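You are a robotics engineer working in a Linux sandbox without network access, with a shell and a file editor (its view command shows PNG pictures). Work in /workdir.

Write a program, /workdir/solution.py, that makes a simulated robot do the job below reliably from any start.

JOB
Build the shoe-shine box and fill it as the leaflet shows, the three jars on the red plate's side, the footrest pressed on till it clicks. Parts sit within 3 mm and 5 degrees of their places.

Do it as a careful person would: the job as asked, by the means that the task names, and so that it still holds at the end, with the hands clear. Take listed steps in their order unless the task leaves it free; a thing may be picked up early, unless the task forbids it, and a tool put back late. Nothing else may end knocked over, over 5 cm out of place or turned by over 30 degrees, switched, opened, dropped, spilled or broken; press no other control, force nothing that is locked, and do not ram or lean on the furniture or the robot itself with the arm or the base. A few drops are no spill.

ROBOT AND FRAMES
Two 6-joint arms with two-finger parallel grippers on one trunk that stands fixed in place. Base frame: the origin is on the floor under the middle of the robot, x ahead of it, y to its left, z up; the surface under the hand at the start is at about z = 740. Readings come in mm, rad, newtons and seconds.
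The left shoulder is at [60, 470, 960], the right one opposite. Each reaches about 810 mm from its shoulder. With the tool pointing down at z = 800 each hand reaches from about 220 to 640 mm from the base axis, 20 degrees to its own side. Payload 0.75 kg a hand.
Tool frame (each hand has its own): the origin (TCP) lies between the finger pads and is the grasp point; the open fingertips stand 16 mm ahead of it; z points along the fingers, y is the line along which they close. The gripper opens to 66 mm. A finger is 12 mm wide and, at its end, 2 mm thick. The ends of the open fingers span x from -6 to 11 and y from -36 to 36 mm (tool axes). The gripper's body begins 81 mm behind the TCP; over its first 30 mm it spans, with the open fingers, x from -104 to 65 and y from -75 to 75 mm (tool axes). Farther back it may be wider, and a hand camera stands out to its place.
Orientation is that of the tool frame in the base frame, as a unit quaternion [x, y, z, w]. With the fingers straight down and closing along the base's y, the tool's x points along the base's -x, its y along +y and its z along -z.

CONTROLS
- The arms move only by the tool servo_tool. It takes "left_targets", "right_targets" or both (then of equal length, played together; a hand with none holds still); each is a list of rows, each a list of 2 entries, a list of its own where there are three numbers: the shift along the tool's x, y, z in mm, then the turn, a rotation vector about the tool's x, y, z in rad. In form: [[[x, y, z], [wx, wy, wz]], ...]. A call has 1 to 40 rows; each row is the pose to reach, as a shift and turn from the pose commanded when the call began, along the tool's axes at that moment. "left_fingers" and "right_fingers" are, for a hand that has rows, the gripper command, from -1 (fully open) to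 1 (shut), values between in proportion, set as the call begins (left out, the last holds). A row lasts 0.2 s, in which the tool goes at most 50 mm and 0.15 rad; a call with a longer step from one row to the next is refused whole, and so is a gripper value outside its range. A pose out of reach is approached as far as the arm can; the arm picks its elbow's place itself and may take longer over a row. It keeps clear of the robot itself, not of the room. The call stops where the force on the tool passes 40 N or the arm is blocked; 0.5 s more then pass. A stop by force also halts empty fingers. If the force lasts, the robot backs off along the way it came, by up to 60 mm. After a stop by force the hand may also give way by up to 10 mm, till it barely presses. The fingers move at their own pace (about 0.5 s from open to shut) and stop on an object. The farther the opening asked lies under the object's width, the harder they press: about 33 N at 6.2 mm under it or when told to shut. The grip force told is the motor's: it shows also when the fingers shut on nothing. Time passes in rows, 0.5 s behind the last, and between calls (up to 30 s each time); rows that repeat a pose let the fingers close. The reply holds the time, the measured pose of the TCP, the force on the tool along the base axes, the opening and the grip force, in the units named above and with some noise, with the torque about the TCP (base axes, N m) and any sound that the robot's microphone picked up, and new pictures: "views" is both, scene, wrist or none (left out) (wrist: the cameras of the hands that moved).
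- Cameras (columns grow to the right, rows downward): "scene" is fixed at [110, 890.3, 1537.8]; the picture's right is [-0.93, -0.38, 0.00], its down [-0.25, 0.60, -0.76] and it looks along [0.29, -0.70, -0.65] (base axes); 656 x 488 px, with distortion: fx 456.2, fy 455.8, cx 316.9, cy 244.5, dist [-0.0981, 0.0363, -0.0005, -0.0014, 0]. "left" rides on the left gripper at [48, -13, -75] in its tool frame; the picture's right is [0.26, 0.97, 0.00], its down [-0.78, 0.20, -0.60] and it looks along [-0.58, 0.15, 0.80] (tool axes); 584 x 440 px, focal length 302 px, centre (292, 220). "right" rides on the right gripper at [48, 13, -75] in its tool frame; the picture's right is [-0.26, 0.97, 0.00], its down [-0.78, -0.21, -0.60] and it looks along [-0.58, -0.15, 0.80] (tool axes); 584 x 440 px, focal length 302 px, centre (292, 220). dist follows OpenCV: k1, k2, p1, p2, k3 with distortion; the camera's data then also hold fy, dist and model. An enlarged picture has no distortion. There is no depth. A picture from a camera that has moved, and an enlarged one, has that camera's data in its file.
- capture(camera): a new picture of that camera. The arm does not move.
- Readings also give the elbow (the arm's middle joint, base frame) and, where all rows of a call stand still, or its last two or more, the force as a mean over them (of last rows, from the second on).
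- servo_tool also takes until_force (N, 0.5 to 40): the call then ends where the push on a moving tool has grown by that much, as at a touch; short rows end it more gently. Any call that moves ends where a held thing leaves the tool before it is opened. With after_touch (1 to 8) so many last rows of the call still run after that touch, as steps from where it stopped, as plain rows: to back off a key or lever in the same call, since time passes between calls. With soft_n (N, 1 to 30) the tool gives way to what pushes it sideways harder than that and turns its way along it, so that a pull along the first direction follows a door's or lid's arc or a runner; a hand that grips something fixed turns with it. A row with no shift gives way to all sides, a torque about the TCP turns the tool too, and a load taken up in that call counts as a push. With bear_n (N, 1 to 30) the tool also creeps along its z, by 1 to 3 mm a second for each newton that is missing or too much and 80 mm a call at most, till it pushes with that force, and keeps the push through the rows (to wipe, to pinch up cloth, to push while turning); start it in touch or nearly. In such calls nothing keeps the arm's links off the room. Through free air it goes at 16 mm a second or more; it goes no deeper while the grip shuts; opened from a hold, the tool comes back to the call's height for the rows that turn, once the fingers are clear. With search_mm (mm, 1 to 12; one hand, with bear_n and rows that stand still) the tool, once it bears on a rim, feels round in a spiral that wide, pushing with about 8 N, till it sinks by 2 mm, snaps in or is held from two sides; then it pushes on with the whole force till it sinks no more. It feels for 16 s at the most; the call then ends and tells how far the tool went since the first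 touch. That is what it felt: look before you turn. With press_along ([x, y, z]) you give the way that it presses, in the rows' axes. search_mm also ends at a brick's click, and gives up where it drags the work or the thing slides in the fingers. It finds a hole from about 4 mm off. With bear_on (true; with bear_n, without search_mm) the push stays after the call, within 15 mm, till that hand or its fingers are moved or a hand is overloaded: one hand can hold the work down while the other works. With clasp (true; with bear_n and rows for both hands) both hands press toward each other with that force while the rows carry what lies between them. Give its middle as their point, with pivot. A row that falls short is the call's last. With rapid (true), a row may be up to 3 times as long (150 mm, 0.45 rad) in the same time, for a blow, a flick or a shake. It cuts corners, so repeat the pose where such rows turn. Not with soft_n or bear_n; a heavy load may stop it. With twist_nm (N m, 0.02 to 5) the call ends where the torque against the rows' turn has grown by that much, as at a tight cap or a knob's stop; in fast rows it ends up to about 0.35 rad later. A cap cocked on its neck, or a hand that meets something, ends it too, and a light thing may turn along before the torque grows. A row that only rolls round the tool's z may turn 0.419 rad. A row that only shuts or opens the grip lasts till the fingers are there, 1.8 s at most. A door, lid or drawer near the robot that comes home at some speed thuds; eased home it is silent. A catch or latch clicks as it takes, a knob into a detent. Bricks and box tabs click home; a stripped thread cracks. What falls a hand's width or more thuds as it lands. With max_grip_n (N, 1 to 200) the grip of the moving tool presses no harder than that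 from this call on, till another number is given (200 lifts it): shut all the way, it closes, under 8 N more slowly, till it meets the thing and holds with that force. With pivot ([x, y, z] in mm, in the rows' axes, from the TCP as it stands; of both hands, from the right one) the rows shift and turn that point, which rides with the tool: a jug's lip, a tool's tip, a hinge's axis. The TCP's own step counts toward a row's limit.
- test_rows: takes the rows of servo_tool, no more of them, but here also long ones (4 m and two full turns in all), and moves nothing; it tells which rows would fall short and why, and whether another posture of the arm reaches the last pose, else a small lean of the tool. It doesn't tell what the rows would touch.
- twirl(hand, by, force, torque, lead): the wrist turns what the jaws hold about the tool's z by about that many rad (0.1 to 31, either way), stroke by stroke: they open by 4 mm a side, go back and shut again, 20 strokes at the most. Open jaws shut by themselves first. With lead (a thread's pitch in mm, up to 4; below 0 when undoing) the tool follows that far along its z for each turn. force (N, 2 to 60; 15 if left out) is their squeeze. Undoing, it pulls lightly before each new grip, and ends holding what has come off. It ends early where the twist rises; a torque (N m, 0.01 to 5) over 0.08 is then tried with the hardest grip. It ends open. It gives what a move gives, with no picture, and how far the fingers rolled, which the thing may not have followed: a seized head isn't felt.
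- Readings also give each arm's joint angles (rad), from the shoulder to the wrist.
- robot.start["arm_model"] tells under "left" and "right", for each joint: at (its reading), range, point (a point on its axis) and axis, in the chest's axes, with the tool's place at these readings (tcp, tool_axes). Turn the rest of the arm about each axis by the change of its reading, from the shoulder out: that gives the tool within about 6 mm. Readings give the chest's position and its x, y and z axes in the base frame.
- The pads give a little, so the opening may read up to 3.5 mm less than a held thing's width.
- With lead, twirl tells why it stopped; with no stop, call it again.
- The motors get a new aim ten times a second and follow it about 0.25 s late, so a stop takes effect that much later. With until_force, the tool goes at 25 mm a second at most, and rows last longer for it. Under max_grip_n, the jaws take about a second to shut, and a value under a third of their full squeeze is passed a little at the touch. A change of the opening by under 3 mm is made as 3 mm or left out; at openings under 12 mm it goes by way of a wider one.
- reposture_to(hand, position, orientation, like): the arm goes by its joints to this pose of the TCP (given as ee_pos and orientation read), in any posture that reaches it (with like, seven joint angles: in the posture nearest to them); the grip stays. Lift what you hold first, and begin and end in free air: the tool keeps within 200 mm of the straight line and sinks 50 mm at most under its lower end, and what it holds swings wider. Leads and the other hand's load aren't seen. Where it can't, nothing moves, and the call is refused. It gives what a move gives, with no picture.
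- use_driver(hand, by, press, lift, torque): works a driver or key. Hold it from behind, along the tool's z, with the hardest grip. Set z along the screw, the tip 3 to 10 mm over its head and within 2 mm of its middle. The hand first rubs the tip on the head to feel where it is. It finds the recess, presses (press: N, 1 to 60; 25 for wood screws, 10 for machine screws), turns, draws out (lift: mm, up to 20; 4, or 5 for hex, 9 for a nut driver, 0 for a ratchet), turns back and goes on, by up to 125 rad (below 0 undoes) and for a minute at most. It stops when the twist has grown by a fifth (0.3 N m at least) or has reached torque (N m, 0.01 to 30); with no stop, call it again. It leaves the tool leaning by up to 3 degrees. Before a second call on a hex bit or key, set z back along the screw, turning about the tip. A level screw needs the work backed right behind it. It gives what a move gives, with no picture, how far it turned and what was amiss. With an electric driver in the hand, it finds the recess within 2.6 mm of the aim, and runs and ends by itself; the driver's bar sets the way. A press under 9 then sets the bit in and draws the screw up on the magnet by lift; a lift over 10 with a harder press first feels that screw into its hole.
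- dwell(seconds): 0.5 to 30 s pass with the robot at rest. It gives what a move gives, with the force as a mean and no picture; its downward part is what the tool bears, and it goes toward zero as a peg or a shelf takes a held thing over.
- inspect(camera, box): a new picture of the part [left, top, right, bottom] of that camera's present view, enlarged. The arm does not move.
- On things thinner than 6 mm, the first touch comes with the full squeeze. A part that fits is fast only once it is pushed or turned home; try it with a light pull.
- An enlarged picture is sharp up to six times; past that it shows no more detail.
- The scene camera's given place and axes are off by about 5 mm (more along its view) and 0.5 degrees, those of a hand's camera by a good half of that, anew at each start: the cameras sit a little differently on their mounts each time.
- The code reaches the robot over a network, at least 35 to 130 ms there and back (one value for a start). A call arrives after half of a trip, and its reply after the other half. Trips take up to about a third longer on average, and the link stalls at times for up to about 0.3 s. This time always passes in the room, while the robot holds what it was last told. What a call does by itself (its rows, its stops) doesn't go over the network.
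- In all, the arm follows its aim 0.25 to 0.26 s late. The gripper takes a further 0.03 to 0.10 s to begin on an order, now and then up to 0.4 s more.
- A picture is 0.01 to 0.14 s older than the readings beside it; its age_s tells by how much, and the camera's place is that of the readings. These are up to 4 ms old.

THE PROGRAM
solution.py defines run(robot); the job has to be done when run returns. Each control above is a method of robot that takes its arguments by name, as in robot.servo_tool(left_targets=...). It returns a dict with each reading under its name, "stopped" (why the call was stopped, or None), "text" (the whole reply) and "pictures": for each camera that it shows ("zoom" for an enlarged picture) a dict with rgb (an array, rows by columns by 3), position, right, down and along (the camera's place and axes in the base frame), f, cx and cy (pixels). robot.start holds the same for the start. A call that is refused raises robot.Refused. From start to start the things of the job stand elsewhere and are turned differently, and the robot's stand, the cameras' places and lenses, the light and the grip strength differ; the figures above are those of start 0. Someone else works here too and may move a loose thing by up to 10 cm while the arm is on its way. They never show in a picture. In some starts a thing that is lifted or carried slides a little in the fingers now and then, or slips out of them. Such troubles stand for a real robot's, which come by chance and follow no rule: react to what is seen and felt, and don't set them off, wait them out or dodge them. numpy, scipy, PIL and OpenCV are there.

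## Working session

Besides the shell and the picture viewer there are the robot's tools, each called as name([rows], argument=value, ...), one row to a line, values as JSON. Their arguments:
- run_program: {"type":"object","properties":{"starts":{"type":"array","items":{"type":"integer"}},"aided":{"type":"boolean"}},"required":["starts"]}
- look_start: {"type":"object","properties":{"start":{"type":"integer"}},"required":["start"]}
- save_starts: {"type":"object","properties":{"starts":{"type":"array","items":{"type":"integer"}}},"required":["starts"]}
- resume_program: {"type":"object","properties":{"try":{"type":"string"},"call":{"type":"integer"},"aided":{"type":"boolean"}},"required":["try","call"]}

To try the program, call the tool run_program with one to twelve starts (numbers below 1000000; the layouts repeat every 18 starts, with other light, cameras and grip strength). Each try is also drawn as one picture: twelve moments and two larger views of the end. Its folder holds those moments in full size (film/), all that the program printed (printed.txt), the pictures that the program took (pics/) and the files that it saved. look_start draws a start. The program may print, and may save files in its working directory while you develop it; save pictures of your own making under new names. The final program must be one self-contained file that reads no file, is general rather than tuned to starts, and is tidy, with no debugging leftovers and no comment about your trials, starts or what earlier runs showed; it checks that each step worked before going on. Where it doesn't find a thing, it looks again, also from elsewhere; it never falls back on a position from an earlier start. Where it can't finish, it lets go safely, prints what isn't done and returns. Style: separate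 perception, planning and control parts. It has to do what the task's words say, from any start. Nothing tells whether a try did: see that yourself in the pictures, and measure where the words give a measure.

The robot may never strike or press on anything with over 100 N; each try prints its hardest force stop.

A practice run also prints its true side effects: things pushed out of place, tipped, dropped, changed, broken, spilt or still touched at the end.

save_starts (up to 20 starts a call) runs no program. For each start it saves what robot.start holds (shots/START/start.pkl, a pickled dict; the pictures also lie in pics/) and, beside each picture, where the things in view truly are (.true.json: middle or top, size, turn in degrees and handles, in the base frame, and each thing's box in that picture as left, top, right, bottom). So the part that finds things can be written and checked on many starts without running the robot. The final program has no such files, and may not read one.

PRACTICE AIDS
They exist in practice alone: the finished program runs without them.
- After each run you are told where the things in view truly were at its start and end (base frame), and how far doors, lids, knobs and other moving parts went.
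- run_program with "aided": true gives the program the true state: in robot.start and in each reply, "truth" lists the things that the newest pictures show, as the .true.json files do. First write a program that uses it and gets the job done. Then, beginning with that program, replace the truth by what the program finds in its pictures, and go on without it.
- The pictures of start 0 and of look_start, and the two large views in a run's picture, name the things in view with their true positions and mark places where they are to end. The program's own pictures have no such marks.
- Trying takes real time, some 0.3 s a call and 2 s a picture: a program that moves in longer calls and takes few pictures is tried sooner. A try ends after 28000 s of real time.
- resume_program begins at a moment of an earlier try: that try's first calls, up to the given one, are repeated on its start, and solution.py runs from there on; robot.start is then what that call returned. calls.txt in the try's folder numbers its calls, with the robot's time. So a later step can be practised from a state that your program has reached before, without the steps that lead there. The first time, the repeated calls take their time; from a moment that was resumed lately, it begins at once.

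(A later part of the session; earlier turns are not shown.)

View /workdir/dev/v/a.png

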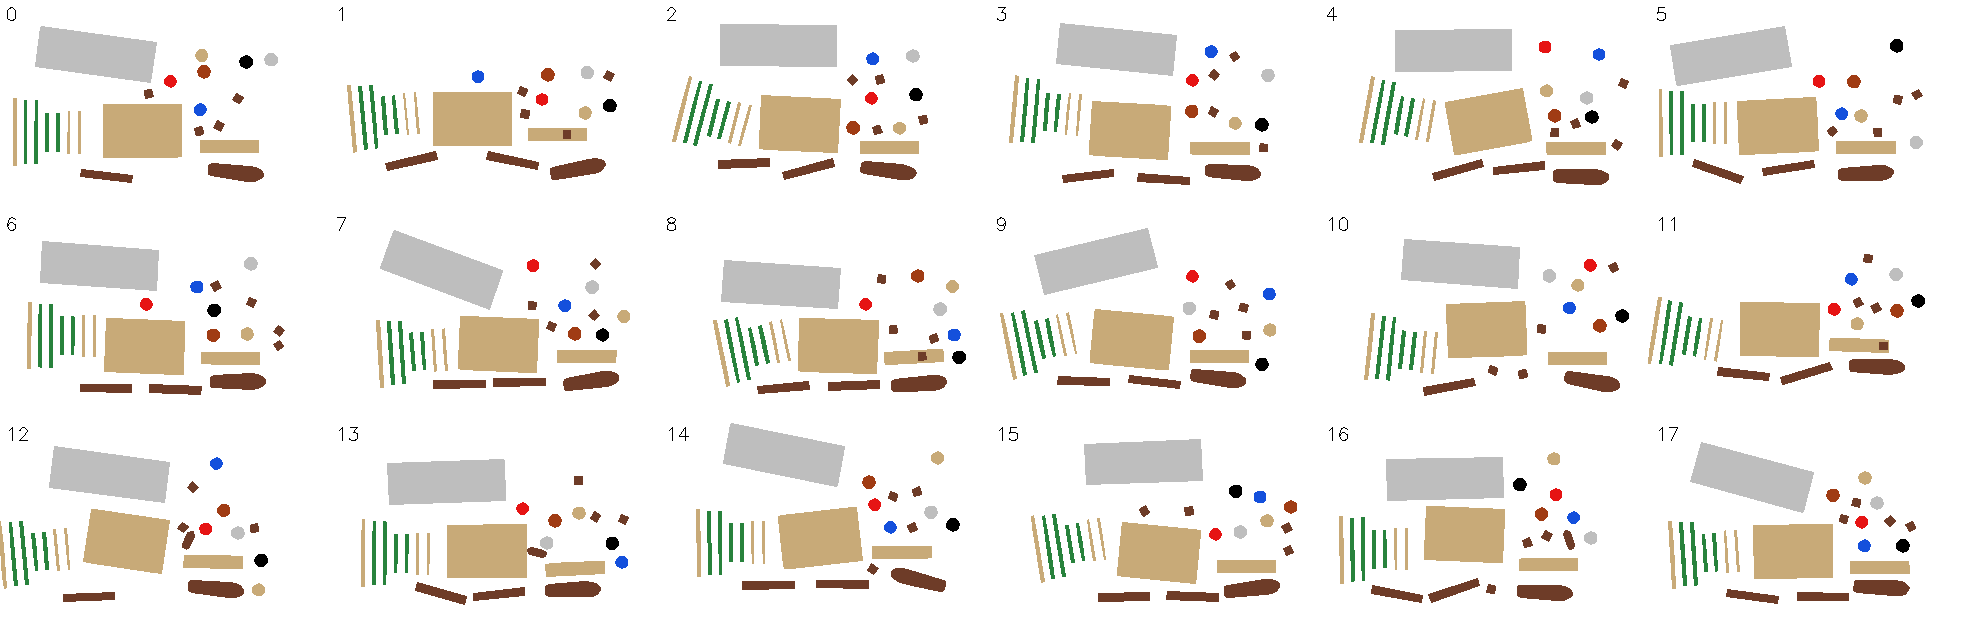

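```bash
cd /workdir; ls; ls src dev; wc -l src/*; cat dev/build.sh
```

```text
__pycache__
dev
pics
runs
shots
solution.py
src
src_v1
start0
dev:
acc.py
acc2.py
build.sh
c1.py
c2.py
c3.py
c4.py
cal6.pkl
calls.py
ck.txt
cs.py
dry.sh
dryall.sh
e1.py
e2.py
e3.py
e4.py
e5.py
e6.py
e7.py
e8.py
ed.py
fit0.py
fitround.py
g1.pkl
g1.py
g10.py
g11.py
g12.py
g2.py
g3.py
g4.py
g5.py
g6.py
g7.py
g8.py
g9.py
gd.py
geo0.py
j1.py
j10.py
j11.py
j12.py
j2.py
j3.py
j4.py
j5.py
j6.py
j7.py
j8.py
j9.py
mock.py
mont.py
off.py
p1.py
p2.py
p3.py
p4.py
plan.py
rec.py
replay.py
s1.py
show.py
sum.py
t1.py
t2.py
t3.py
t4.py
t5.py
t6.py
t7.py
turn.py
v
why.py
x1.py
x2.py
x3.py
x4.py
x5.py
x6.py
x7.py
x8.py
x9.py
xbase.py

src:
a_geometry.py
b_robot.py
c_parts.py
d_belief.py
e_vision.py
f_search.py
g_grasps.py
h_planning.py
i_transfer.py
j_control.py
k_moves.py
l_fitting.py
m_job.py
   339 src/a_geometry.py
   151 src/b_robot.py
   173 src/c_parts.py
    92 src/d_belief.py
   346 src/e_vision.py
   344 src/f_search.py
   193 src/g_grasps.py
   192 src/h_planning.py
   231 src/i_transfer.py
   204 src/j_control.py
   411 src/k_moves.py
   128 src/l_fitting.py
   160 src/m_job.py
  2964 total
#!/bin/bash
# build.sh [dev files...]: solution.py = src/*.py + the dev files
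cd /workdir; cat src/*.py "$@" > solution.py; python3 -m py_compile solution.py
```

```bash
cd /workdir; cat src/g_grasps.py src/h_planning.py
```

```text
# ======================================================================================
# Planning: where things belong, and how they can be held
# ======================================================================================

FITS = {
    POST: (None, 7.0, 12.0, (0.3, 0.3, 0.35, 1.6, 1.6, 1.5)),
    LONG_PANEL: (POST, 114.0, WALL, (0.5, 0.4, 0.3, 1.0, 0.15, 0.2)),
    SHORT_PANEL: (POST, 67.0, WALL, (0.5, 0.4, 0.3, 1.0, 0.25, 0.3)),
    DIVIDER: (LONG_PANEL, 74.5, WALL, (0.5, 0.5, 0.3, 1.0, 0.2, 0.4)),
    HANDLE: (SHORT_PANEL, 121.5, WALL, (0.5, 0.4, 0.3, 0.8, 0.15, 0.2)),
    RAIL: (POST, POST_Y, 12.0, (1.5, 1.5, 0.4, 0.7, 0.3, 1.0)),
    FOOTREST: (HANDLE, 28.0, 9.0, (0.8, 1.8, 1.5, 1.5, 1.0, 1.0)),
}
STANDS = (None, 20.0, WALL, (4.0, 4.0, 0.4, 0.5, 0.5, 0.1))
TOLERANCE, ANGLE_TOLERANCE = 3.0, 5.0


class Goal:
    """A place in the box, in the floor's frame.

    A part meets its mates at two mouths, `span` either way along its x, and goes into them by
    `rise` mm. Then it is free to move within its `play`.
    """

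    def __init__(self, kind, x, y, z, yaw=0):
        self.kind, self.T, self.body = kind, upright(x, y, z, yaw * RAD), None
        self.mate, self.span, self.rise, play = FITS.get(kind, STANDS)
        self.play = leeway(*play)
        self.ends = vec((-self.span, 0, kind.shape.low[2]), (self.span, 0, kind.shape.low[2]))
        self.mouths = self.ends + self.rise * UP


def leaflet_steps():
    """The leaflet's steps in their order; within a step the order is free."""
    corners = ((-1, -1), (1, -1), (1, 1), (-1, 1))
    return [
        [Goal(POST, sx * POST_X, sy * POST_Y, 0, 90 * k) for k, (sx, sy) in enumerate(corners)],
        [Goal(LONG_PANEL, 0, s * POST_Y, 0, 90 + 90 * s) for s in (-1, 1)],
        [Goal(SHORT_PANEL, s * POST_X, 0, 0, 90 * s) for s in (-1, 1)],
        [Goal(DIVIDER, s * DIVIDER_X, 0, 0, 90) for s in (-1, 1)],
        [Goal(HANDLE, 0, 0, 0)],
        [Goal(RAIL, s * POST_X, 0, 46, 90) for s in (-1, 1)],
        [Goal(kind, s * ITEM_X, -ITEM_Y, 0) for s, kind in ((0, BROWN_JAR), (-1, BLACK_JAR), (1, WHITE_JAR))],
        [Goal(kind, s * ITEM_X, ITEM_Y, 0) for s, kind in ((0, BRUSH), (-1, BOTTLE), (1, CAN))],
        [Goal(FOOTREST, 0, 0, 126)],
    ]


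class Box:
    """The box, as far as it is built."""

    def __init__(self, scene):
        self.scene, self.steps, self.clicked = scene, leaflet_steps(), False
        self.goals = [goal for step in self.steps for goal in step]

    def open_goals(self):
        """The empty goals of the first step that is not done."""
        steps = ([goal for goal in step if goal.body is None] for step in self.steps)
        return next((goals for goals in steps if goals), [])

    def loose(self, kind):
        return [body for body in self.scene.all(kind) if body.seat is None]

    def open_places(self, kind):
        return [self.place(goal) for goal in self.goals if goal.kind is kind and goal.body is None]

    def mates(self, goal):
        """The filled goals whose parts take a goal's two ends; none if that is the floor."""
        filled = [g for g in self.goals if g.kind is goal.mate and g.body is not None]
        return [min(filled, key=lambda g: g.kind.shape.distance(apply(inverse(g.T), [mouth])))
                for mouth in apply(goal.T, goal.mouths) if filled]

    def lean(self, goal):
        """How far each of a goal's mouths is from its place, in its axes, as the mates really stand."""
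        off = np.zeros((2, 3))
        for k, mate in enumerate(self.mates(goal)):
            off[k] = apply(inverse(goal.T) @ mate.body.T @ inverse(mate.T) @ goal.T, goal.mouths[k]) - goal.mouths[k]
        return off

    def place(self, goal):
        return self.scene.floor.world() @ goal.T

    def misfit(self, goal, body):
        """How far each end of a body is from its place, in the goal's axes."""
        return apply(inverse(self.place(goal)) @ body.world(), goal.ends) - goal.ends

    def error(self, goal, body):
        """How far a body is from its place, in mm at its middle and in degrees."""
        T = inverse(self.place(goal)) @ body.world()
        angle = tilt_of(T) if goal.kind.round else min(norm(rot_log(T[:3, :3] @ rot_z(goal.kind.same)), 1))
        return norm(apply(T, body.shape.middle) - body.shape.middle), angle / RAD

    def sits(self, goal, body):
        """Whether a body is at its place. One that fits into others cannot be as far off as it may seem."""
        distance, angle = self.error(goal, body)
        if goal.kind is FOOTREST:
            return self.clicked and distance < 3 * TOLERANCE
        if goal.kind.round:
            return distance < TOLERANCE - 0.6 and angle < ANGLE_TOLERANCE
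        return distance < TOLERANCE + 0.5 and angle < ANGLE_TOLERANCE + 1 and self.misfit(goal, body)[:, 2].max() < 2.5

    def fill(self, goal, body):
        """Notes that a body sits at a goal, and so within the play that it has there."""
        belief, yaw = self.scene.belief, yaw_of(inverse(self.place(goal)) @ body.world())
        belief.attach(body, self.scene.floor)
        belief.turn(body, pose(rot_z(-yaw if goal.kind.round else wrap(yaw, np.pi) - yaw)))
        belief.loosen(body, wobble(body, 0.5))
        belief.update(body, self.scene.floor, goal.T, np.linalg.inv(goal.play * (4 if goal.kind.round else 0.4)))
        goal.body, body.seat, body.play = body, goal.T, goal.play

    def take_stock(self):
        """Empties the goals whose parts are gone or off, and fills those at which a loose part sits."""
        for goal in self.goals:
            if goal.body not in self.scene.things:
                goal.body = None
            elif goal.kind.round and self.error(goal, goal.body)[0] > TOLERANCE - 0.3:
                self.scene.belief.attach(goal.body, None)
                goal.body.seat = goal.body = None
            for body in self.loose(goal.kind):
                if goal.body is None and body.parent is None and self.sits(goal, body):
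                    self.fill(goal, body)


class Grasp:
    """A tool pose in a thing's frame, the thing's width there, and how unwelcome that hold is."""

    def __init__(self, T, width, cost=0.0):
        self.T, self.width, self.cost = T, width, cost
        self.opening = min(FULL_GAP, width + 13)


def pinches(point, closing, width, cost=0.0, ahead=0.0, count=24):
    """The grasps that close along an axis on a point, which lies `ahead` of the TCP."""
    y = unit(closing)
    z = unit(np.cross(y, np.cross(-UP, y))) if abs(y[2]) < 0.9 else vec(0, 1, 0)
    square_on = pose(np.c_[np.cross(y, z), y, z], point)
    return [Grasp(square_on @ pose(rot_y(pitch) @ rot_z(roll)) @ pose(p=-FINGER_TIP * ahead / 16), width, cost + ahead / 12)
            for pitch in np.arange(count) * 2 * np.pi / count for roll in HALVES]


def board_pinches(places, thickness, z=33):
    grasps = []
    for x in places:
        grasps += pinches((x, 0, z), (0, 1, 0), thickness, (x / 55) ** 2, count=48 if abs(x) > 90 else 24)
        grasps += pinches((x, 0, WALL / 2), UP, WALL, 3 + (x / 55) ** 2, 17 - thickness / 2)
    return grasps


def round_pinches(*levels):
    return [grasp for z, width, cost, ahead in levels
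            for grasp in pinches((0, 0, z), (0, 1, 0), width, cost, ahead, 48 if ahead > 12 else 24)]


def all_pinches(kind):
    if kind is POST:
        by_pin = [grasp for closing in rot_z(np.arange(8) * np.pi / 8)[:, 0]
                  for grasp in pinches((0, 0, 54), closing, 9, 2.5, 12.5) if grasp.T[2, 2] < -0.3]
        holds = (24, 0, 0), (36, 0.3, 0), (12, 1, 0), (23, 0.5, 8), (39, 0.5, 12)
        return by_pin + [grasp for closing in np.eye(3)[:2] for z, cost, ahead in holds
                         for grasp in pinches((0, 0, z), closing, 28, cost, ahead)]
    if kind is LONG_PANEL:
        return board_pinches((0, -22, 22, -58, 58, -75, 75, -92, 92, -106, 106), 10)
    if kind is SHORT_PANEL:
        return board_pinches((-18, 18, -33, 33, -48, 48), 10)
    if kind is DIVIDER:
        return board_pinches((20, 36, 52), 6)
    if kind is HANDLE:
        return [grasp for x, z, cost in ((0, 120, 0), (22, 118, 0.2), (45, 114, 0.7), (62, 105, 1.3), (62, 60, 2), (0, 30, 2))
                for grasp in pinches((x, 0, z), (0, 1, 0), 10, cost)] + board_pinches((105,), 10)
    if kind is RAIL:
        return [grasp for x in (0, 25, 50) for ahead in (13, 14.5)
                for grasp in pinches((x, 0, 6), (0, 1, 0), 28, (x / 55) ** 2, ahead)]
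    if kind is FOOTREST:
        return [grasp for x, width in ((0, 53), (-30, 51), (30, 55)) for ahead in (2, 8)
                for grasp in pinches((x, 0, 16), (0, 1, 0), width, (x / 25) ** 2, ahead)]
    if kind is BOTTLE:
        return round_pinches((93, 23.6, 0, 0), (96, 23.6, 0, 13), (55, 43.6, 0.5, 0), (30, 43.6, 1, 0))
    if kind is CAN:
        return round_pinches((85, 42, 0, 0), (92, 42, 0, 13), (60, 43.6, 0.3, 0), (35, 43.6, 1, 0))
    if kind is BRUSH:
        return round_pinches((67, 29.6, 0, 6), (67, 29.6, 0, 13), (70, 29.6, 1.5, 16), (42, 18, 1, 6), (24, 45, 2, 8))
    return round_pinches((45, 47, 0, 0), (54, 47, 0.3, 0), (55, 47, 0, 13), (22, 45, 1, 0))


@functools.cache
def grasps_of(kind):
    """The grasps of a kind that leave room for the hand; its `same` turns give the others."""
    grasps = all_pinches(kind)
    poses, space = np.array([g.T for g in grasps]), Space([Body(kind)], ())
    opened, shut = (space.hand(poses, np.array([getattr(g, size) for g in grasps])) for size in ("opening", "width"))
    return list(itertools.compress(grasps, (opened > 1.5) & (shut > -1.4)))


# ======================================================================================
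# Planning: room, routes and viewpoints
# ======================================================================================

FIXTURES = [Body(Kind(name, Shape().block(box).done(), "black")) for name, box in (
    ("table", (150, 1000, -900, 900, 600, TABLE_Z)), ("platform", (-200, 195, -800, 800, 600, 840)),
    ("left shoulder", (-20, 135, 395, 545, 600, 1000)), ("right shoulder", (-20, 135, -545, -395, 600, 1000)))]
BACK_OFF = 45.0


@functools.cache
def skin_of(shape, spacing):
    return shape.skin(spacing)


class Space:
    """Tells how far, up to FAR mm, a hand, an arm or a thing is from some obstacles."""

    FAR = 28.0

    def __init__(self, obstacles, fixtures=FIXTURES):
        self.obstacles = [(inverse(body.world()), body.shape) for body in (*obstacles, *fixtures)]

    def shape(self, poses, shape, spacing):
        points = skin_of(shape, spacing)
        room = np.full(len(poses), self.FAR)
        for back, obstacle in self.obstacles:
            local = back @ poses
            half = (obstacle.high - obstacle.low) / 2 + self.FAR
            reach = np.abs(local[:, :3, :3]) @ (shape.high - shape.middle)
            middles = local[:, :3, :3] @ shape.middle + local[:, :3, 3]
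            near = np.flatnonzero((np.abs(middles - obstacle.middle) < half + reach).all(1))
            for some in np.array_split(near, len(near) // 100 + 1) if len(near) else ():
                cloud = apply(local[some], points)
                inside = (np.abs(cloud - obstacle.middle) < half).all(2)
                if inside.any():
                    distances = np.full(inside.shape, self.FAR)
                    distances[inside] = obstacle.distance(cloud[inside])
                    room[some] = np.minimum(room[some], distances.min(1))
        return room

    def hand(self, poses, gap):
        fingers = [self.shape(poses @ shift(y=sign * gap / 2), shape, 6) for sign, shape in FINGER_SHAPES.items()]
        return np.min(fingers + [self.shape(poses, PALM_SHAPE, 12) - 2], axis=0)

    def arm(self, arm, postures):
        """The room of an arm in these postures, with its fingers and its load as they are."""
        poses = arm.tool.true_pose(postures)
        forearm = joint_frames(arm.side, postures + arm.tool.offsets(postures))[2]
        room = np.minimum(self.hand(poses, arm.gap), self.shape(forearm, FOREARM_SHAPE, 24) - 6)
        if arm.held is not None:
            room = np.minimum(room, self.shape(poses @ arm.held.T, arm.held.shape, 8))
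        return room


class Planner:
    """Plans the arms' ways. Its `whim` is how much chance adds to a grasp's cost, so that a second try differs."""

    def __init__(self, rig, scene):
        self.rig, self.scene = rig, scene
        self.rng, self.whim = np.random.default_rng(0), 0.0

    def standing(self, but=None):
        """The things that are in neither hand."""
        return [b for b in self.scene.things if b is not but and all(b is not arm.held for arm in self.rig.arms)]

    def space(self, arm, others):
        """All that an arm can run into, with the other arm's bodies taken to be `others`."""
        return Space([b for b in self.scene.things if b is not arm.held] + self.scene.rack + list(others))

    def route(self, arm, goal, margin=14.0):
        """Postures that lead from the present one to `goal` with room to spare, or None."""
        space, ends = self.space(arm, self.rig.other(arm).bodies), np.array([arm.q, goal])
        end_room = space.arm(arm, ends)
        raised = arm.tool.readings_for(shift(z=vec(25, 60, 110, 170))[:, None] @ arm.tool.true_pose(ends)).reshape(-1, 6)
        drawn = arm.tool.readings_for(arm.tool.true_pose(ends) @ shift(z=vec(-30, -80))[:, None]).reshape(-1, 6)
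        share = self.rng.uniform(-0.1, 1.1, (70, 1))
        others = ends[0] + share * (ends[1] - ends[0]) + self.rng.normal(size=(70, 6)) * 0.22 - vec(0, 0.35, 0, 0, 0, 0)
        nodes = np.r_[raised, drawn, others]
        nodes = nodes[joint_room(nodes) > 0]
        nodes = np.r_[ends, nodes[space.arm(arm, nodes) > margin]] if len(nodes) else ends
        lengths = norm((nodes[:, None] - nodes) * vec(450, 450, 350, 180, 220, 120), 2) + 10
        checked = set()
        for _ in range(250):
            before = dijkstra(lengths, indices=1, return_predecessors=True)[1]
            if before[0] < 0:
                break
            path = [0]
            while path[-1] != 1:
                path.append(before[path[-1]])
            for i, j in zip(path, path[1:]):
                if (i, j) not in checked:
                    way = np.linspace(0, lengths[i, j], int(lengths[i, j] / 14) + 3)
                    needed = np.full(len(way), margin)
                    for node, gone in ((i, way), (j, way[::-1])):
                        if node < 2:
                            needed = np.minimum(needed, end_room[node] - 1.5 + 0.1 * gone)
                    if (space.arm(arm, np.linspace(nodes[i], nodes[j], len(way))) < needed).any():
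                        lengths[i, j] = lengths[j, i] = 0
                        break
                    checked.add((i, j))
            else:
                return nodes[path[1:]]
        return None

    def hook(self, arm):
        """The tool's pose in the floor's frame with its fingertips in the hole nearest to its shoulder."""
        floor = self.scene.floor.world()
        holes = apply(floor, [(x, y, -6) for x in (-POST_X, POST_X) for y in (-POST_Y, POST_Y)])
        hole = holes[norm(holes - SHOULDER[arm.side], 1).argmin()]
        poses = pose(tool_turn(QUARTERS[:, None] + yaw_of(floor), vec(0, 10) * RAD).reshape(-1, 3, 3), hole) @ pose(p=-FINGER_TIP)
        ease = np.minimum(joint_room(arm.tool.readings_for(poses)), 0.3) - 2 * (1 + poses[:, 2, 2])
        return inverse(floor) @ poses[ease.argmax()]

    def views(self, arm, target, distances, aside=()):
        """Free postures in which an arm's camera looks at a point, and their views."""
        other = self.rig.other(arm)
        turns = tool_turn(np.arange(24)[:, None] * np.pi / 12, vec(-25, -10, 5, 20, 35, 50) * RAD).reshape(-1, 3, 3)
        rays = unit(vec((0, -0.3, 1), (-0.4, -0.45, 1), (0.4, -0.45, 1), (0, 0.05, 1)))
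        targets = apply(arm.camera.T, (vec(*distances)[:, None, None] * rays).reshape(-1, 3))
        postures = arm.tool.readings_for((pose(turns, target)[:, None] @ pose(p=-targets)).reshape(-1, 4, 4))
        postures = self.rng.permutation(postures[joint_room(postures) > 0.08])[:500]
        postures = postures[arm.tool.true_pose(postures)[:, 2, 3] > TABLE_Z + 55]
        postures = postures[self.space(arm, aside).arm(arm, postures) > 20][:150]
        views = []
        for T in arm.tool.true_pose(postures):
            own = [Body(b.kind, T @ b.T) for b in (*arm.fingers.values(), arm.held) if b is not None]
            views.append(View(Frame(T @ arm.camera.T), own + list(aside[:len(other.bodies)])))
        return postures, views

    def overviews(self, arm, place, count=4):
        """Some postures, high up, from which an arm's camera sees the table round a place."""
        ground = np.r_[place[:2], TABLE_Z + 22]
        postures, views = self.views(arm, ground, (280, 340, 400))
        points = ground + np.c_[self.rng.normal(size=(80, 2)) * 65, np.zeros(80)]
        sights = [view.shows(points, self.scene.things) / view.project(ground)[1] for view in views]
        eyes = np.reshape([view.camera.T[:3, 3] for view in views], (-1, 3))
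        usable = arm.tool.true_pose(postures)[:, 2, 3] > TABLE_Z + 180
        chosen, wanted = [], np.ones(len(points))
        while usable.any() and len(chosen) < count:
            best = np.argmax(np.where(usable, np.array(sights) @ wanted, -1))
            chosen.append(postures[best])
            wanted[sights[best] > 0] *= 0.4
            usable &= norm(eyes - eyes[best], 1) > 90
        return chosen


class Lookout:
    """Postures for the free hand, each the one from which its camera would add most to what is
    known of how the held thing lies against its `mates`, one at each of the `points`."""

    def __init__(self, planner, holder, mates, points, last):
        self.belief, self.arm, self.swivel = planner.rig.belief, planner.rig.other(holder), swivel(holder.held)
        self.subjects = list(dict.fromkeys([planner.scene.floor, *mates, holder.held]))
        things, self.middle = planner.scene.things, points.mean(0)
        swept = [Body(b.kind, T @ b.T) for T in (last, last @ shift(z=-BACK_OFF)) for b in holder.bodies[:3]]
        postures, views = planner.views(self.arm, self.middle, (130, 175, 240, 330), holder.bodies + swept)
        near = np.vstack([points + (0, 0, z) for z in (2, 20)])
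        blockers = [b for b in things if b not in self.subjects[1:]]
        sight = [view.shows(near, blockers).mean() / view.project(self.middle)[1] ** 0.3 for view in views]
        self.options = [(postures[k], views[k].camera.T[:3, 3], self._information(views[k], things))
                        for k in np.argsort(sight)[::-1][:50]]
        weights = vec(0.55 if holder.held.kind in BOARDS else 1, 1, 0.45)[:, None]
        axes = (last @ holder.held.T)[:3, :3]
        self.tests = np.vstack([weights * self._motion(pose(axes, point), {holder.held: 1, mate: -1})[:3]
                                for mate, point in zip(mates, points)])

    def _motion(self, T, signs):
        """A sum of the subjects' motions at the pose T, by the errors of the subjects and the camera."""
        blocks = [signs.get(b, 0) * adjoint(inverse(T) @ b.world()) for b in self.subjects]
        return np.hstack(blocks + [signs.get(None, 0) * adjoint(inverse(T) @ pose(p=self.middle))])

    def _information(self, view, things):
        motions = [self._motion(b.world(), {b: 1, None: -1}) for b in self.subjects]
        return sum(J.T @ Edges(view, b, things, b).promise() @ J for J, b in zip(motions, self.subjects))

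    def __iter__(self):
        while self.options:
            J = np.vstack([self.belief.jacobian(b, self.subjects[0]) for b in self.subjects])
            P = np.pad(J @ self.belief.P @ J.T, (0, 6))
            P[-12:-6, -12:-6] += self.swivel
            P[-6:, -6:] = leeway(0.5, 0.5, 0.5, 0.12, 0.12, 0.12)

            def doubt(option):
                after = np.linalg.solve(np.eye(len(P)) + P @ option[2], P)
                return np.trace(self.tests @ after @ self.tests.T) * (1 + 0.03 * norm(option[0] - self.arm.q))

            posture, eye, _ = min(self.options, key=doubt)
            self.options = [option for option in self.options if norm(option[1] - eye) > 60]
            yield posture
```

```bash
cd /workdir; cat src/i_transfer.py src/m_job.py
```

```text
# ======================================================================================
# Planning: by which hands and grasps a thing gets to its goal
# ======================================================================================

REGRASP_COST, HANDOVER_COST = 4.0, 12.0
MEETING_PLACES = ((380, 0, 960), (380, 0, 1030))
STAGE_RISE = 45.0
AHEAD, AT_HAND, AT_LAST, PICKING = (0.08, 1.5), (0.03, 0.0), (0.0, -1.5), (0.0, 1.5)


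def stop_costs(arm, places, grasps, rise, space, margins=AHEAD):
    """For each place and grasp, what it costs to take or leave a thing there: going along the
    fingers with the hand open, and straight up or down by `rise` with it shut. The `margins` are
    the least room that the joints (at the place) and the hand have to keep."""
    reserve, least = margins
    poses = (places[..., None, :, :] @ np.array([g.T for g in grasps]))
    widths, openings = (np.broadcast_to([getattr(g, size) for g in grasps], poses.shape[:-2])
                        for size in ("width", "opening"))
    stations = [(poses, openings), (poses @ shift(z=-BACK_OFF), openings), (shift(z=rise + 10) @ poses, widths),
                (poses @ shift(z=-BACK_OFF / 2), openings), (shift(z=rise / 2) @ poses, widths)]
    ease, room = np.where(poses[..., 2, 2] < -0.25, 1.0, -1.0), np.full(widths.shape, Space.FAR)
    for (T, _), slack in zip(stations, (-reserve, 0.0, 0.0)):
        live = ease > 0
        ease[live] = np.minimum(ease[live], joint_room(arm.tool.readings_for(T[live])) + slack)
    for T, gap in stations:
        live = (ease > 0) & (room > least)
        room[live] = np.minimum(room[live], space.hand(T[live], gap[live]))
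    costs = 2 * ramp(ease, 0.27, 0) ** 2 + 2 * ramp(room, 7, 1.5) ** 2 + 2.5 * (1 + poses[..., 2, 2])
    return np.where((ease > 0) & (room > least), costs, np.inf)


def placing_costs(arm, floor, goal, grasps, space, margins=AHEAD):
    """For each grasp, what it costs to put a thing in at its goal, and how it is turned there.

    A round thing may be set down a little tilted, as it rights itself.
    """
    tilts = vec(0, -7, 7) * RAD if goal.kind.round else vec(0)
    turns = shift(z=23 * np.abs(tilts)) @ pose(rot_z(goal.kind.same))[:, None] @ pose(rot_x(tilts))
    turns = turns.reshape(-1, 4, 4)
    costs = stop_costs(arm, floor @ goal.T @ turns, grasps, goal.rise, space, margins) + 0.3 * turns[:, 2, 3:]
    return costs.min(0) + [g.cost for g in grasps], turns[costs.argmin(0)]


def goal_costs(arms, floor, goals, some):
    """What it would cost to fill some of the goals, each in its turn, with the floor at that pose."""
    built, costs = [Body(FLOOR, floor)], {}
    for goal in goals:
        if goal in some:
            costs[goal] = min(placing_costs(arm, floor, goal, grasps_of(goal.kind), Space(built))[0].min() for arm in arms)
        built.append(Body(goal.kind, floor @ goal.T))
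    return costs


def floor_move(arms, scene, goals):
    """How far to draw the floor so that all goals are in reach, and which rails are in its way."""
    def trouble(costs):
        return sum(np.clip(cost - 2.2, 0, 10) for cost in costs.values())

    floor = scene.floor.world()
    costs = goal_costs(arms, floor, goals, goals)
    hard = [goal for goal in goals if costs[goal] > 2.2]
    options = [(trouble(costs) - 2.5, vec(0, 0), [])]
    for length, bearing in itertools.product((25, 40, 55, 70), vec(0, -30, 30, -60, 60) * RAD):
        offset = -length * vec(np.cos(bearing), np.sin(bearing))
        there = shift(*offset) @ floor
        near = [body for body in scene.things if body is not scene.floor and Space([body], ()).shape(
            there[None], FLOOR.shape, 8)[0] < (27 if body.kind in (RAIL, *BOARDS) else 12)]
        effort = length / 40 + 0.7 * len(near)
        movable = all(body.kind is RAIL and body.world()[0, 3] + offset[0] > 272 for body in near)
        if movable and effort < min(option[0] for option in options):
            options.append((effort + trouble(goal_costs(arms, there, goals, hard)), offset, near))
    for _, offset, near in sorted(options, key=lambda option: option[0]):
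        if not offset.any() or max(goal_costs(arms, shift(*offset) @ floor, goals, goals).values()) < np.inf:
            return offset, near


class Transfer:
    """The ways from anywhere to a thing's goal: direct, set down and taken anew, or handed over.

    They are worked out for the scene as it is, or as it will be `after` another transfer.
    """

    def __init__(self, planner, body, goal, after=None):
        self.planner, self.rig, self.scene, self.body, self.goal = planner, planner.rig, planner.scene, body, goal
        self.others = planner.standing(body)
        if after is not None:
            self.others.remove(after.body)
            self.others.append(Body(after.goal.kind, self.scene.floor.world() @ after.goal.T))
        self.space, self.grasps = Space(self.others), grasps_of(body.kind)
        self.turns = pose(rot_z(body.kind.same))

    def direct(self):
        return {arm: self._placing(arm, self.grasps)[0] for arm in self.rig.arms}

    def _placing(self, arm, grasps, margins=AHEAD):
        return placing_costs(arm, self.scene.floor.world(), self.goal, grasps, self.space, margins)

    def stages(self):
        """Poses on the table or the box's floor, between the arms, where the thing can be left."""
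        kind, floor = self.body.kind, self.scene.floor
        attitudes = [rot_z(yaw) for yaw in np.arange(0, 2 * np.pi / len(kind.same) - 1e-6, np.pi / 6)]
        if tilt_of(self.body.world()) > 0.8 and kind is POST:
            attitudes += [rot_z(yaw) @ rot_y(np.pi / 2) @ rot_z(side) for yaw in np.arange(8) * np.pi / 4 for side in QUARTERS]
        x, y = (grid.ravel() for grid in np.meshgrid(np.arange(290, 520, 12), np.arange(-160, 161, 16)))
        reach = np.hypot(x - SHOULDER["left"][0], np.abs(y) + SHOULDER["left"][1])
        on_floor = Space([b for b in self.others if b is not floor], ())
        on_table = Space(self.others + self.scene.rack, ())
        stages = []
        for attitude in attitudes:
            poses = shift(x, y) @ resting(kind, attitude, TABLE_Z)
            corners = apply(poses, list(itertools.product(*zip(kind.shape.low, kind.shape.high))))
            over = (np.abs(apply(inverse(floor.world()), corners)[..., :2]) < (140, 68)).all((1, 2))
            beside = ~over & self.scene.on_table(corners).all(1)
            poses[over, 2, 3] += floor.world()[2, 3] - TABLE_Z
            room = np.zeros(len(poses))
            for some, space in ((over, on_floor), (beside, on_table)):
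                room[some] = np.minimum(*(space.shape(shift(z=z) @ poses[some], kind.shape, 8) for z in (0, 35)))
            for some in (over & (room > 7), beside & (room > 7)):
                if some.any():
                    stages.append(poses[some][(reach - 4 * room)[some].argmin()])
        return np.reshape(stages, (-1, 4, 4))

    def _stage_stops(self, arm, grasps, margins=AHEAD):
        return stop_costs(arm, self.stages[:, None] @ self.turns, grasps, STAGE_RISE, self.space, margins)

    def prospects(self):
        """What the rest of the way costs from each stage, and from each arm's each grasp."""
        holding = np.array([g.cost for g in self.grasps])
        stops = {arm: self._stage_stops(arm, self.grasps).min(1) for arm in self.rig.arms}
        onward = dict(self.direct)
        for _ in range(3):
            staged = REGRASP_COST + np.min([(stops[arm] + onward[arm]).min(1) for arm in onward], axis=0)
            for arm in onward:
                by_stage = (stops[arm] + staged[:, None]).min(0, initial=np.inf) + holding
                onward[arm] = np.minimum(self.direct[arm], by_stage)
        return staged, onward

    def handover(self, giver, given):
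        """How the other hand can take the thing from a grasp: cost, its grasp, the giver's pose."""
        taker, shape = self.rig.other(giver), self.body.shape
        hand = Space([Body(FINGER[sign], given.T @ shift(y=sign * gap / 2)) for sign in (-1, 1)
                      for gap in (given.width, given.opening)] + [Body(PALM, given.T)], ())
        headings = HANDED[giver.side] * vec(20, 45, 70, 95, 120) * RAD
        attitudes = tool_turn(headings[:, None], vec(10, 30, 50, 70, 90) * RAD)[:, :, None] @ rot_z(np.arange(12) * np.pi / 6)
        tools = pose(attitudes.reshape(-1, 1, 3, 3), MEETING_PLACES).reshape(-1, 4, 4)
        tools = tools @ pose(p=-apply(inverse(given.T), shape.middle))
        ease = joint_room(giver.tool.readings_for(tools))
        usable = ease > 0.1
        usable[usable] = np.minimum(self.space.hand(tools[usable], given.width),
                                    self.space.shape(tools[usable] @ inverse(given.T), shape, 8)) > 20
        tools, ease, costs = tools[usable], ease[usable], self.prospects[1][taker]
        for k in np.argsort(costs)[:np.isfinite(costs).sum()]:
            for turn in self.turns[::1 + len(self.turns) // 12]:
                grasp = Grasp(turn @ self.grasps[k].T, self.grasps[k].width)
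                way = grasp.T @ shift(z=-BACK_OFF * vec(0, 0.5, 1))
                if len(tools) and hand.hand(way, grasp.opening).min() > 10:
                    taking = (tools @ inverse(given.T))[:, None] @ way
                    both = np.minimum(ease, joint_room(taker.tool.readings_for(taking)).min(1))
                    best = both.argmax()
                    if both[best] > 0.1 and self.space.hand(taking[best], grasp.opening).min() > 20:
                        return HANDOVER_COST + costs[k], grasp, tools[best]
        return np.inf, None, None

    def pickup(self, direct_only):
        """The best way to take the thing from where it rests: cost, arm and grasp."""
        stops = {arm: stop_costs(arm, self.body.world() @ self.turns, self.grasps, 30, self.space, PICKING)
                 for arm in self.rig.arms}

        def options(onward):
            for arm, costs in stops.items():
                total = costs.min(0) + onward[arm] + self.planner.whim * self.planner.rng.random(len(self.grasps))
                for k in np.argsort(total)[:6]:
                    grasp = self.grasps[k]
                    yield total[k], arm, Grasp(self.turns[costs[:, k].argmin()] @ grasp.T, grasp.width)

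        def cheapest(some):
            return min(some, key=lambda option: option[0])

        best = cheapest(options(self.direct))
        if direct_only:
            return best
        best = cheapest(options(self.prospects[1]))
        if best[0] == np.inf:
            holding = dict.fromkeys(stops, [g.cost for g in self.grasps])
            best = cheapest([best] + [(cost + self.handover(arm, grasp)[0], arm, grasp)
                                      for cost, arm, grasp in options(holding) if cost < np.inf])
        return best

    def best_stage(self, arm, onward=0.0):
        """Where the thing in a hand can best be left, if going on from each stage costs that much: cost, pose."""
        costs = self._stage_stops(arm, [arm.grasp], AT_HAND)[..., 0] + np.reshape(onward, (-1, 1))
        if not np.isfinite(costs).any():
            return np.inf, None
        stage, turn = np.unravel_index(costs.argmin(), costs.shape)
        return costs.min(), self.stages[stage] @ self.turns[turn]

    def next_move(self, arm):
        """What to do with the thing in a hand: ("place", its turn at the goal), ("stage", a pose),
        ("hand over", (the other hand's grasp, this hand's pose)) or (None, None)."""
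        cost, turn = (column[0] for column in self._placing(arm, [arm.grasp], AT_HAND))
        staged, stage = (np.inf, None) if cost < 2 * REGRASP_COST else self.best_stage(arm, self.prospects[0])
        if min(cost, staged) < np.inf:
            return ("place", turn) if cost <= staged else ("stage", stage)
        cost, *meeting = self.handover(arm, arm.grasp)
        return ("hand over", meeting) if cost < np.inf else (None, None)


def starts(planner, box, goals):
    """The ways to begin on one of some goals, the best first; each is an arm, a grasp and a transfer."""
    def ranked(transfers, direct_only, limit):
        options = [(*transfer.pickup(direct_only), transfer) for transfer in transfers]
        return [option[1:] for option in sorted(options, key=lambda option: option[0]) if option[0] < limit]

    for kind in dict.fromkeys(goal.kind for goal in goals):
        transfers = {goal: [Transfer(planner, body, goal) for body in box.loose(kind)]
                     for goal in goals if goal.kind is kind}
        yield from ranked(itertools.chain(*transfers.values()), True, REGRASP_COST)
        for some in transfers.values():
            yield from ranked(some, False, np.inf)


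def leaves_a_way(planner, box, goals, transfer):
    """Whether the second long panel, which the handle board hems in, can still be placed after a transfer."""
    rest = [Transfer(planner, body, goal, transfer) for goal in goals for body in box.loose(LONG_PANEL)
            if goal.kind is LONG_PANEL and goal is not transfer.goal and body is not transfer.body]
    return all(other.pickup(False)[0] < np.inf for other in rest)


# ======================================================================================
# The job
# ======================================================================================

class Builder(Mover):
    """Builds and fills the box, step by step."""

    def __init__(self, robot):
        super().__init__(robot)
        self.box, self.transfer, self.patience = Box(self.scene), None, 30

    def choose(self):
        """The arm, grasp and transfer with which to go on: the best that leaves a way for the step's rest."""
        goals, first = self.box.open_goals(), None
        for start in starts(self.planner, self.box, goals):
            first = first or start
            if leaves_a_way(self.planner, self.box, goals, start[2]):
                return start
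        if first is None:
            raise Setback(f"there is no way to take the {goals[0].kind.name}")
        return first

    def place(self, arm, goal, turn):
        """Puts the held thing in at its goal, lets go and checks that it sits there."""
        body, back = arm.held, pose(rot_z(-yaw_of(turn)))
        self.belief.turn(body, back)
        if goal.kind.round:
            watch = self.set_down(arm, goal.T @ turn @ back, goal.rise, within=1.5)
        else:
            fitting = Fitting(self, self.box, arm, goal)
            fitting.approach()
            fitting.lower()
            if goal.kind is FOOTREST:
                fitting.press_home()
                self.box.clicked = True
            watch = fitting.watch
        self.let_go(arm, self.scene.floor)
        seen = watch.look() and (self.box.sits(goal, body) or watch.look_anew())
        say('left', seen, '%.1f mm %.1f deg' % self.box.error(goal, body))
        if not (seen and self.box.sits(goal, body)):
            self.belief.attach(body, None)
            raise Setback(f"the {body.kind.name} does not sit right") if seen else Lost(body)
        self.box.fill(goal, body)

    def advance(self):
        """Makes one move toward filling the next goal."""
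        arm = next((arm for arm in self.arms if arm.held is not None), None)
        if arm is None:
            arm, grasp, self.transfer = self.choose()
            say('pick', self.transfer.body.kind.name, arm.side, untwist(grasp.T))
            self.pick(arm, self.transfer.body, grasp)
            return
        body, goal = arm.held, self.transfer.goal
        transfer = Transfer(self.planner, body, goal)
        move, detail = transfer.next_move(arm) if goal in self.box.open_goals() else (None, None)
        say(move)
        if move == "place":
            self.place(arm, goal, detail)
        elif move == "stage":
            self.set_down(arm, inverse(self.scene.floor.world()) @ detail, STAGE_RISE)
            self.let_go(arm, None)
        elif move == "hand over":
            self.hand_over(arm, *detail)
        else:
            self.put_away(arm)
            raise Lost(body)

    def make_room(self):
        """Draws the floor nearer if some of the box would be out of reach."""
        offset, in_the_way = floor_move(self.arms, self.scene, self.box.goals)
        say('floor move', offset, len(in_the_way))
        for body in in_the_way:
            self.move_aside(body, offset)
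        if offset.any():
            self.drag_floor(offset)

    def take_stock(self, place, thorough=False):
        self.search(place, self.box.open_places, thorough)
        self.box.take_stock()

    def recover(self, setback, count):
        """Gets clear after the `count`th setback in a row, and looks again where there is doubt."""
        lost, floor = getattr(setback, "body", None), self.scene.floor
        place, afresh = (lost or floor).world()[:3, 3], count % 3 == 0
        if lost is not floor and lost in self.scene.things:
            self.scene.forget(lost)
        for arm in self.arms:
            if arm.held is lost:
                arm.held = None
            if arm.shut and arm.tool.T[2, 3] < TABLE_Z + 230:
                arm.glide(shift(z=55) @ arm.tool.T, free=False)
        for arm in self.arms:
            if arm.held is not None and (afresh or self.transfer is None) and lost is not floor:
                self.put_away(arm)
        if lost is not None or afresh or self.scene.missing(NEEDED):
            self.take_stock(place, thorough=count > 2 and count % 2 == 0)

    def persist(self, action, done=None):
        """Repeats an action, getting over its setbacks, until it went through and `done()` holds."""
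        setback, count = None, 0
        for _ in range(24):
            try:
                self.planner.whim = min(count, 3)
                if setback is not None:
                    self.recover(setback, count)
                setback = None
                if done is None or not done():
                    action()
                if done is None or done():
                    return
            except Setback as trouble:
                say('SETBACK', trouble)
                setback, count, self.patience = trouble, count + 1, self.patience - 1
                if count > 9 or self.patience < 0:
                    raise
        raise Setback("the work does not get on")

    def prepare(self):
        """Finds all the things and the red plate, and brings the floor into reach."""
        self.survey()
        say('missing', {k.name: n for k, n in self.scene.missing(KIT).items()})
        if self.scene.missing(NEEDED):
            self.take_stock(self.scene.floor.world()[:3, 3], thorough=True)
        self.persist(self.find_plate)
        checkpoint(self, 'surveyed')
        self.persist(self.make_room)

    def build(self):
        """Fills the goals in their order, and again those that a last look finds wanting."""
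        for _ in range(4):
            while goals := self.box.open_goals():
                self.persist(self.advance, lambda: any(goal.body for goal in goals))
                progress(self)
            self.take_stock(self.scene.floor.world()[:3, 3])
            say('final', [(g.kind.name[:5], '%.1f/%.1f' % self.box.error(g, g.body)) for g in self.box.goals if g.body])
            if not self.box.open_goals():
                return

    def finish(self):
        """Leaves what the hands still hold, draws them clear and tells what is not done."""
        for arm in self.arms:
            with contextlib.suppress(Setback):
                if arm.held is not None:
                    self.put_away(arm)
            arm.held = None
            self.park(arm)
        undone = [goal.kind.name for goal in self.box.goals if goal.body is None]
        print("Not done: " + ", ".join(undone) + "." if undone else "The box is built and filled.")


def run(robot):
    builder = Builder(robot)
    try:
        builder.prepare()
        builder.build()
    except (Setback, robot.Refused) as setback:
        print(f"Stopped: {setback}.")
    builder.finish()
```

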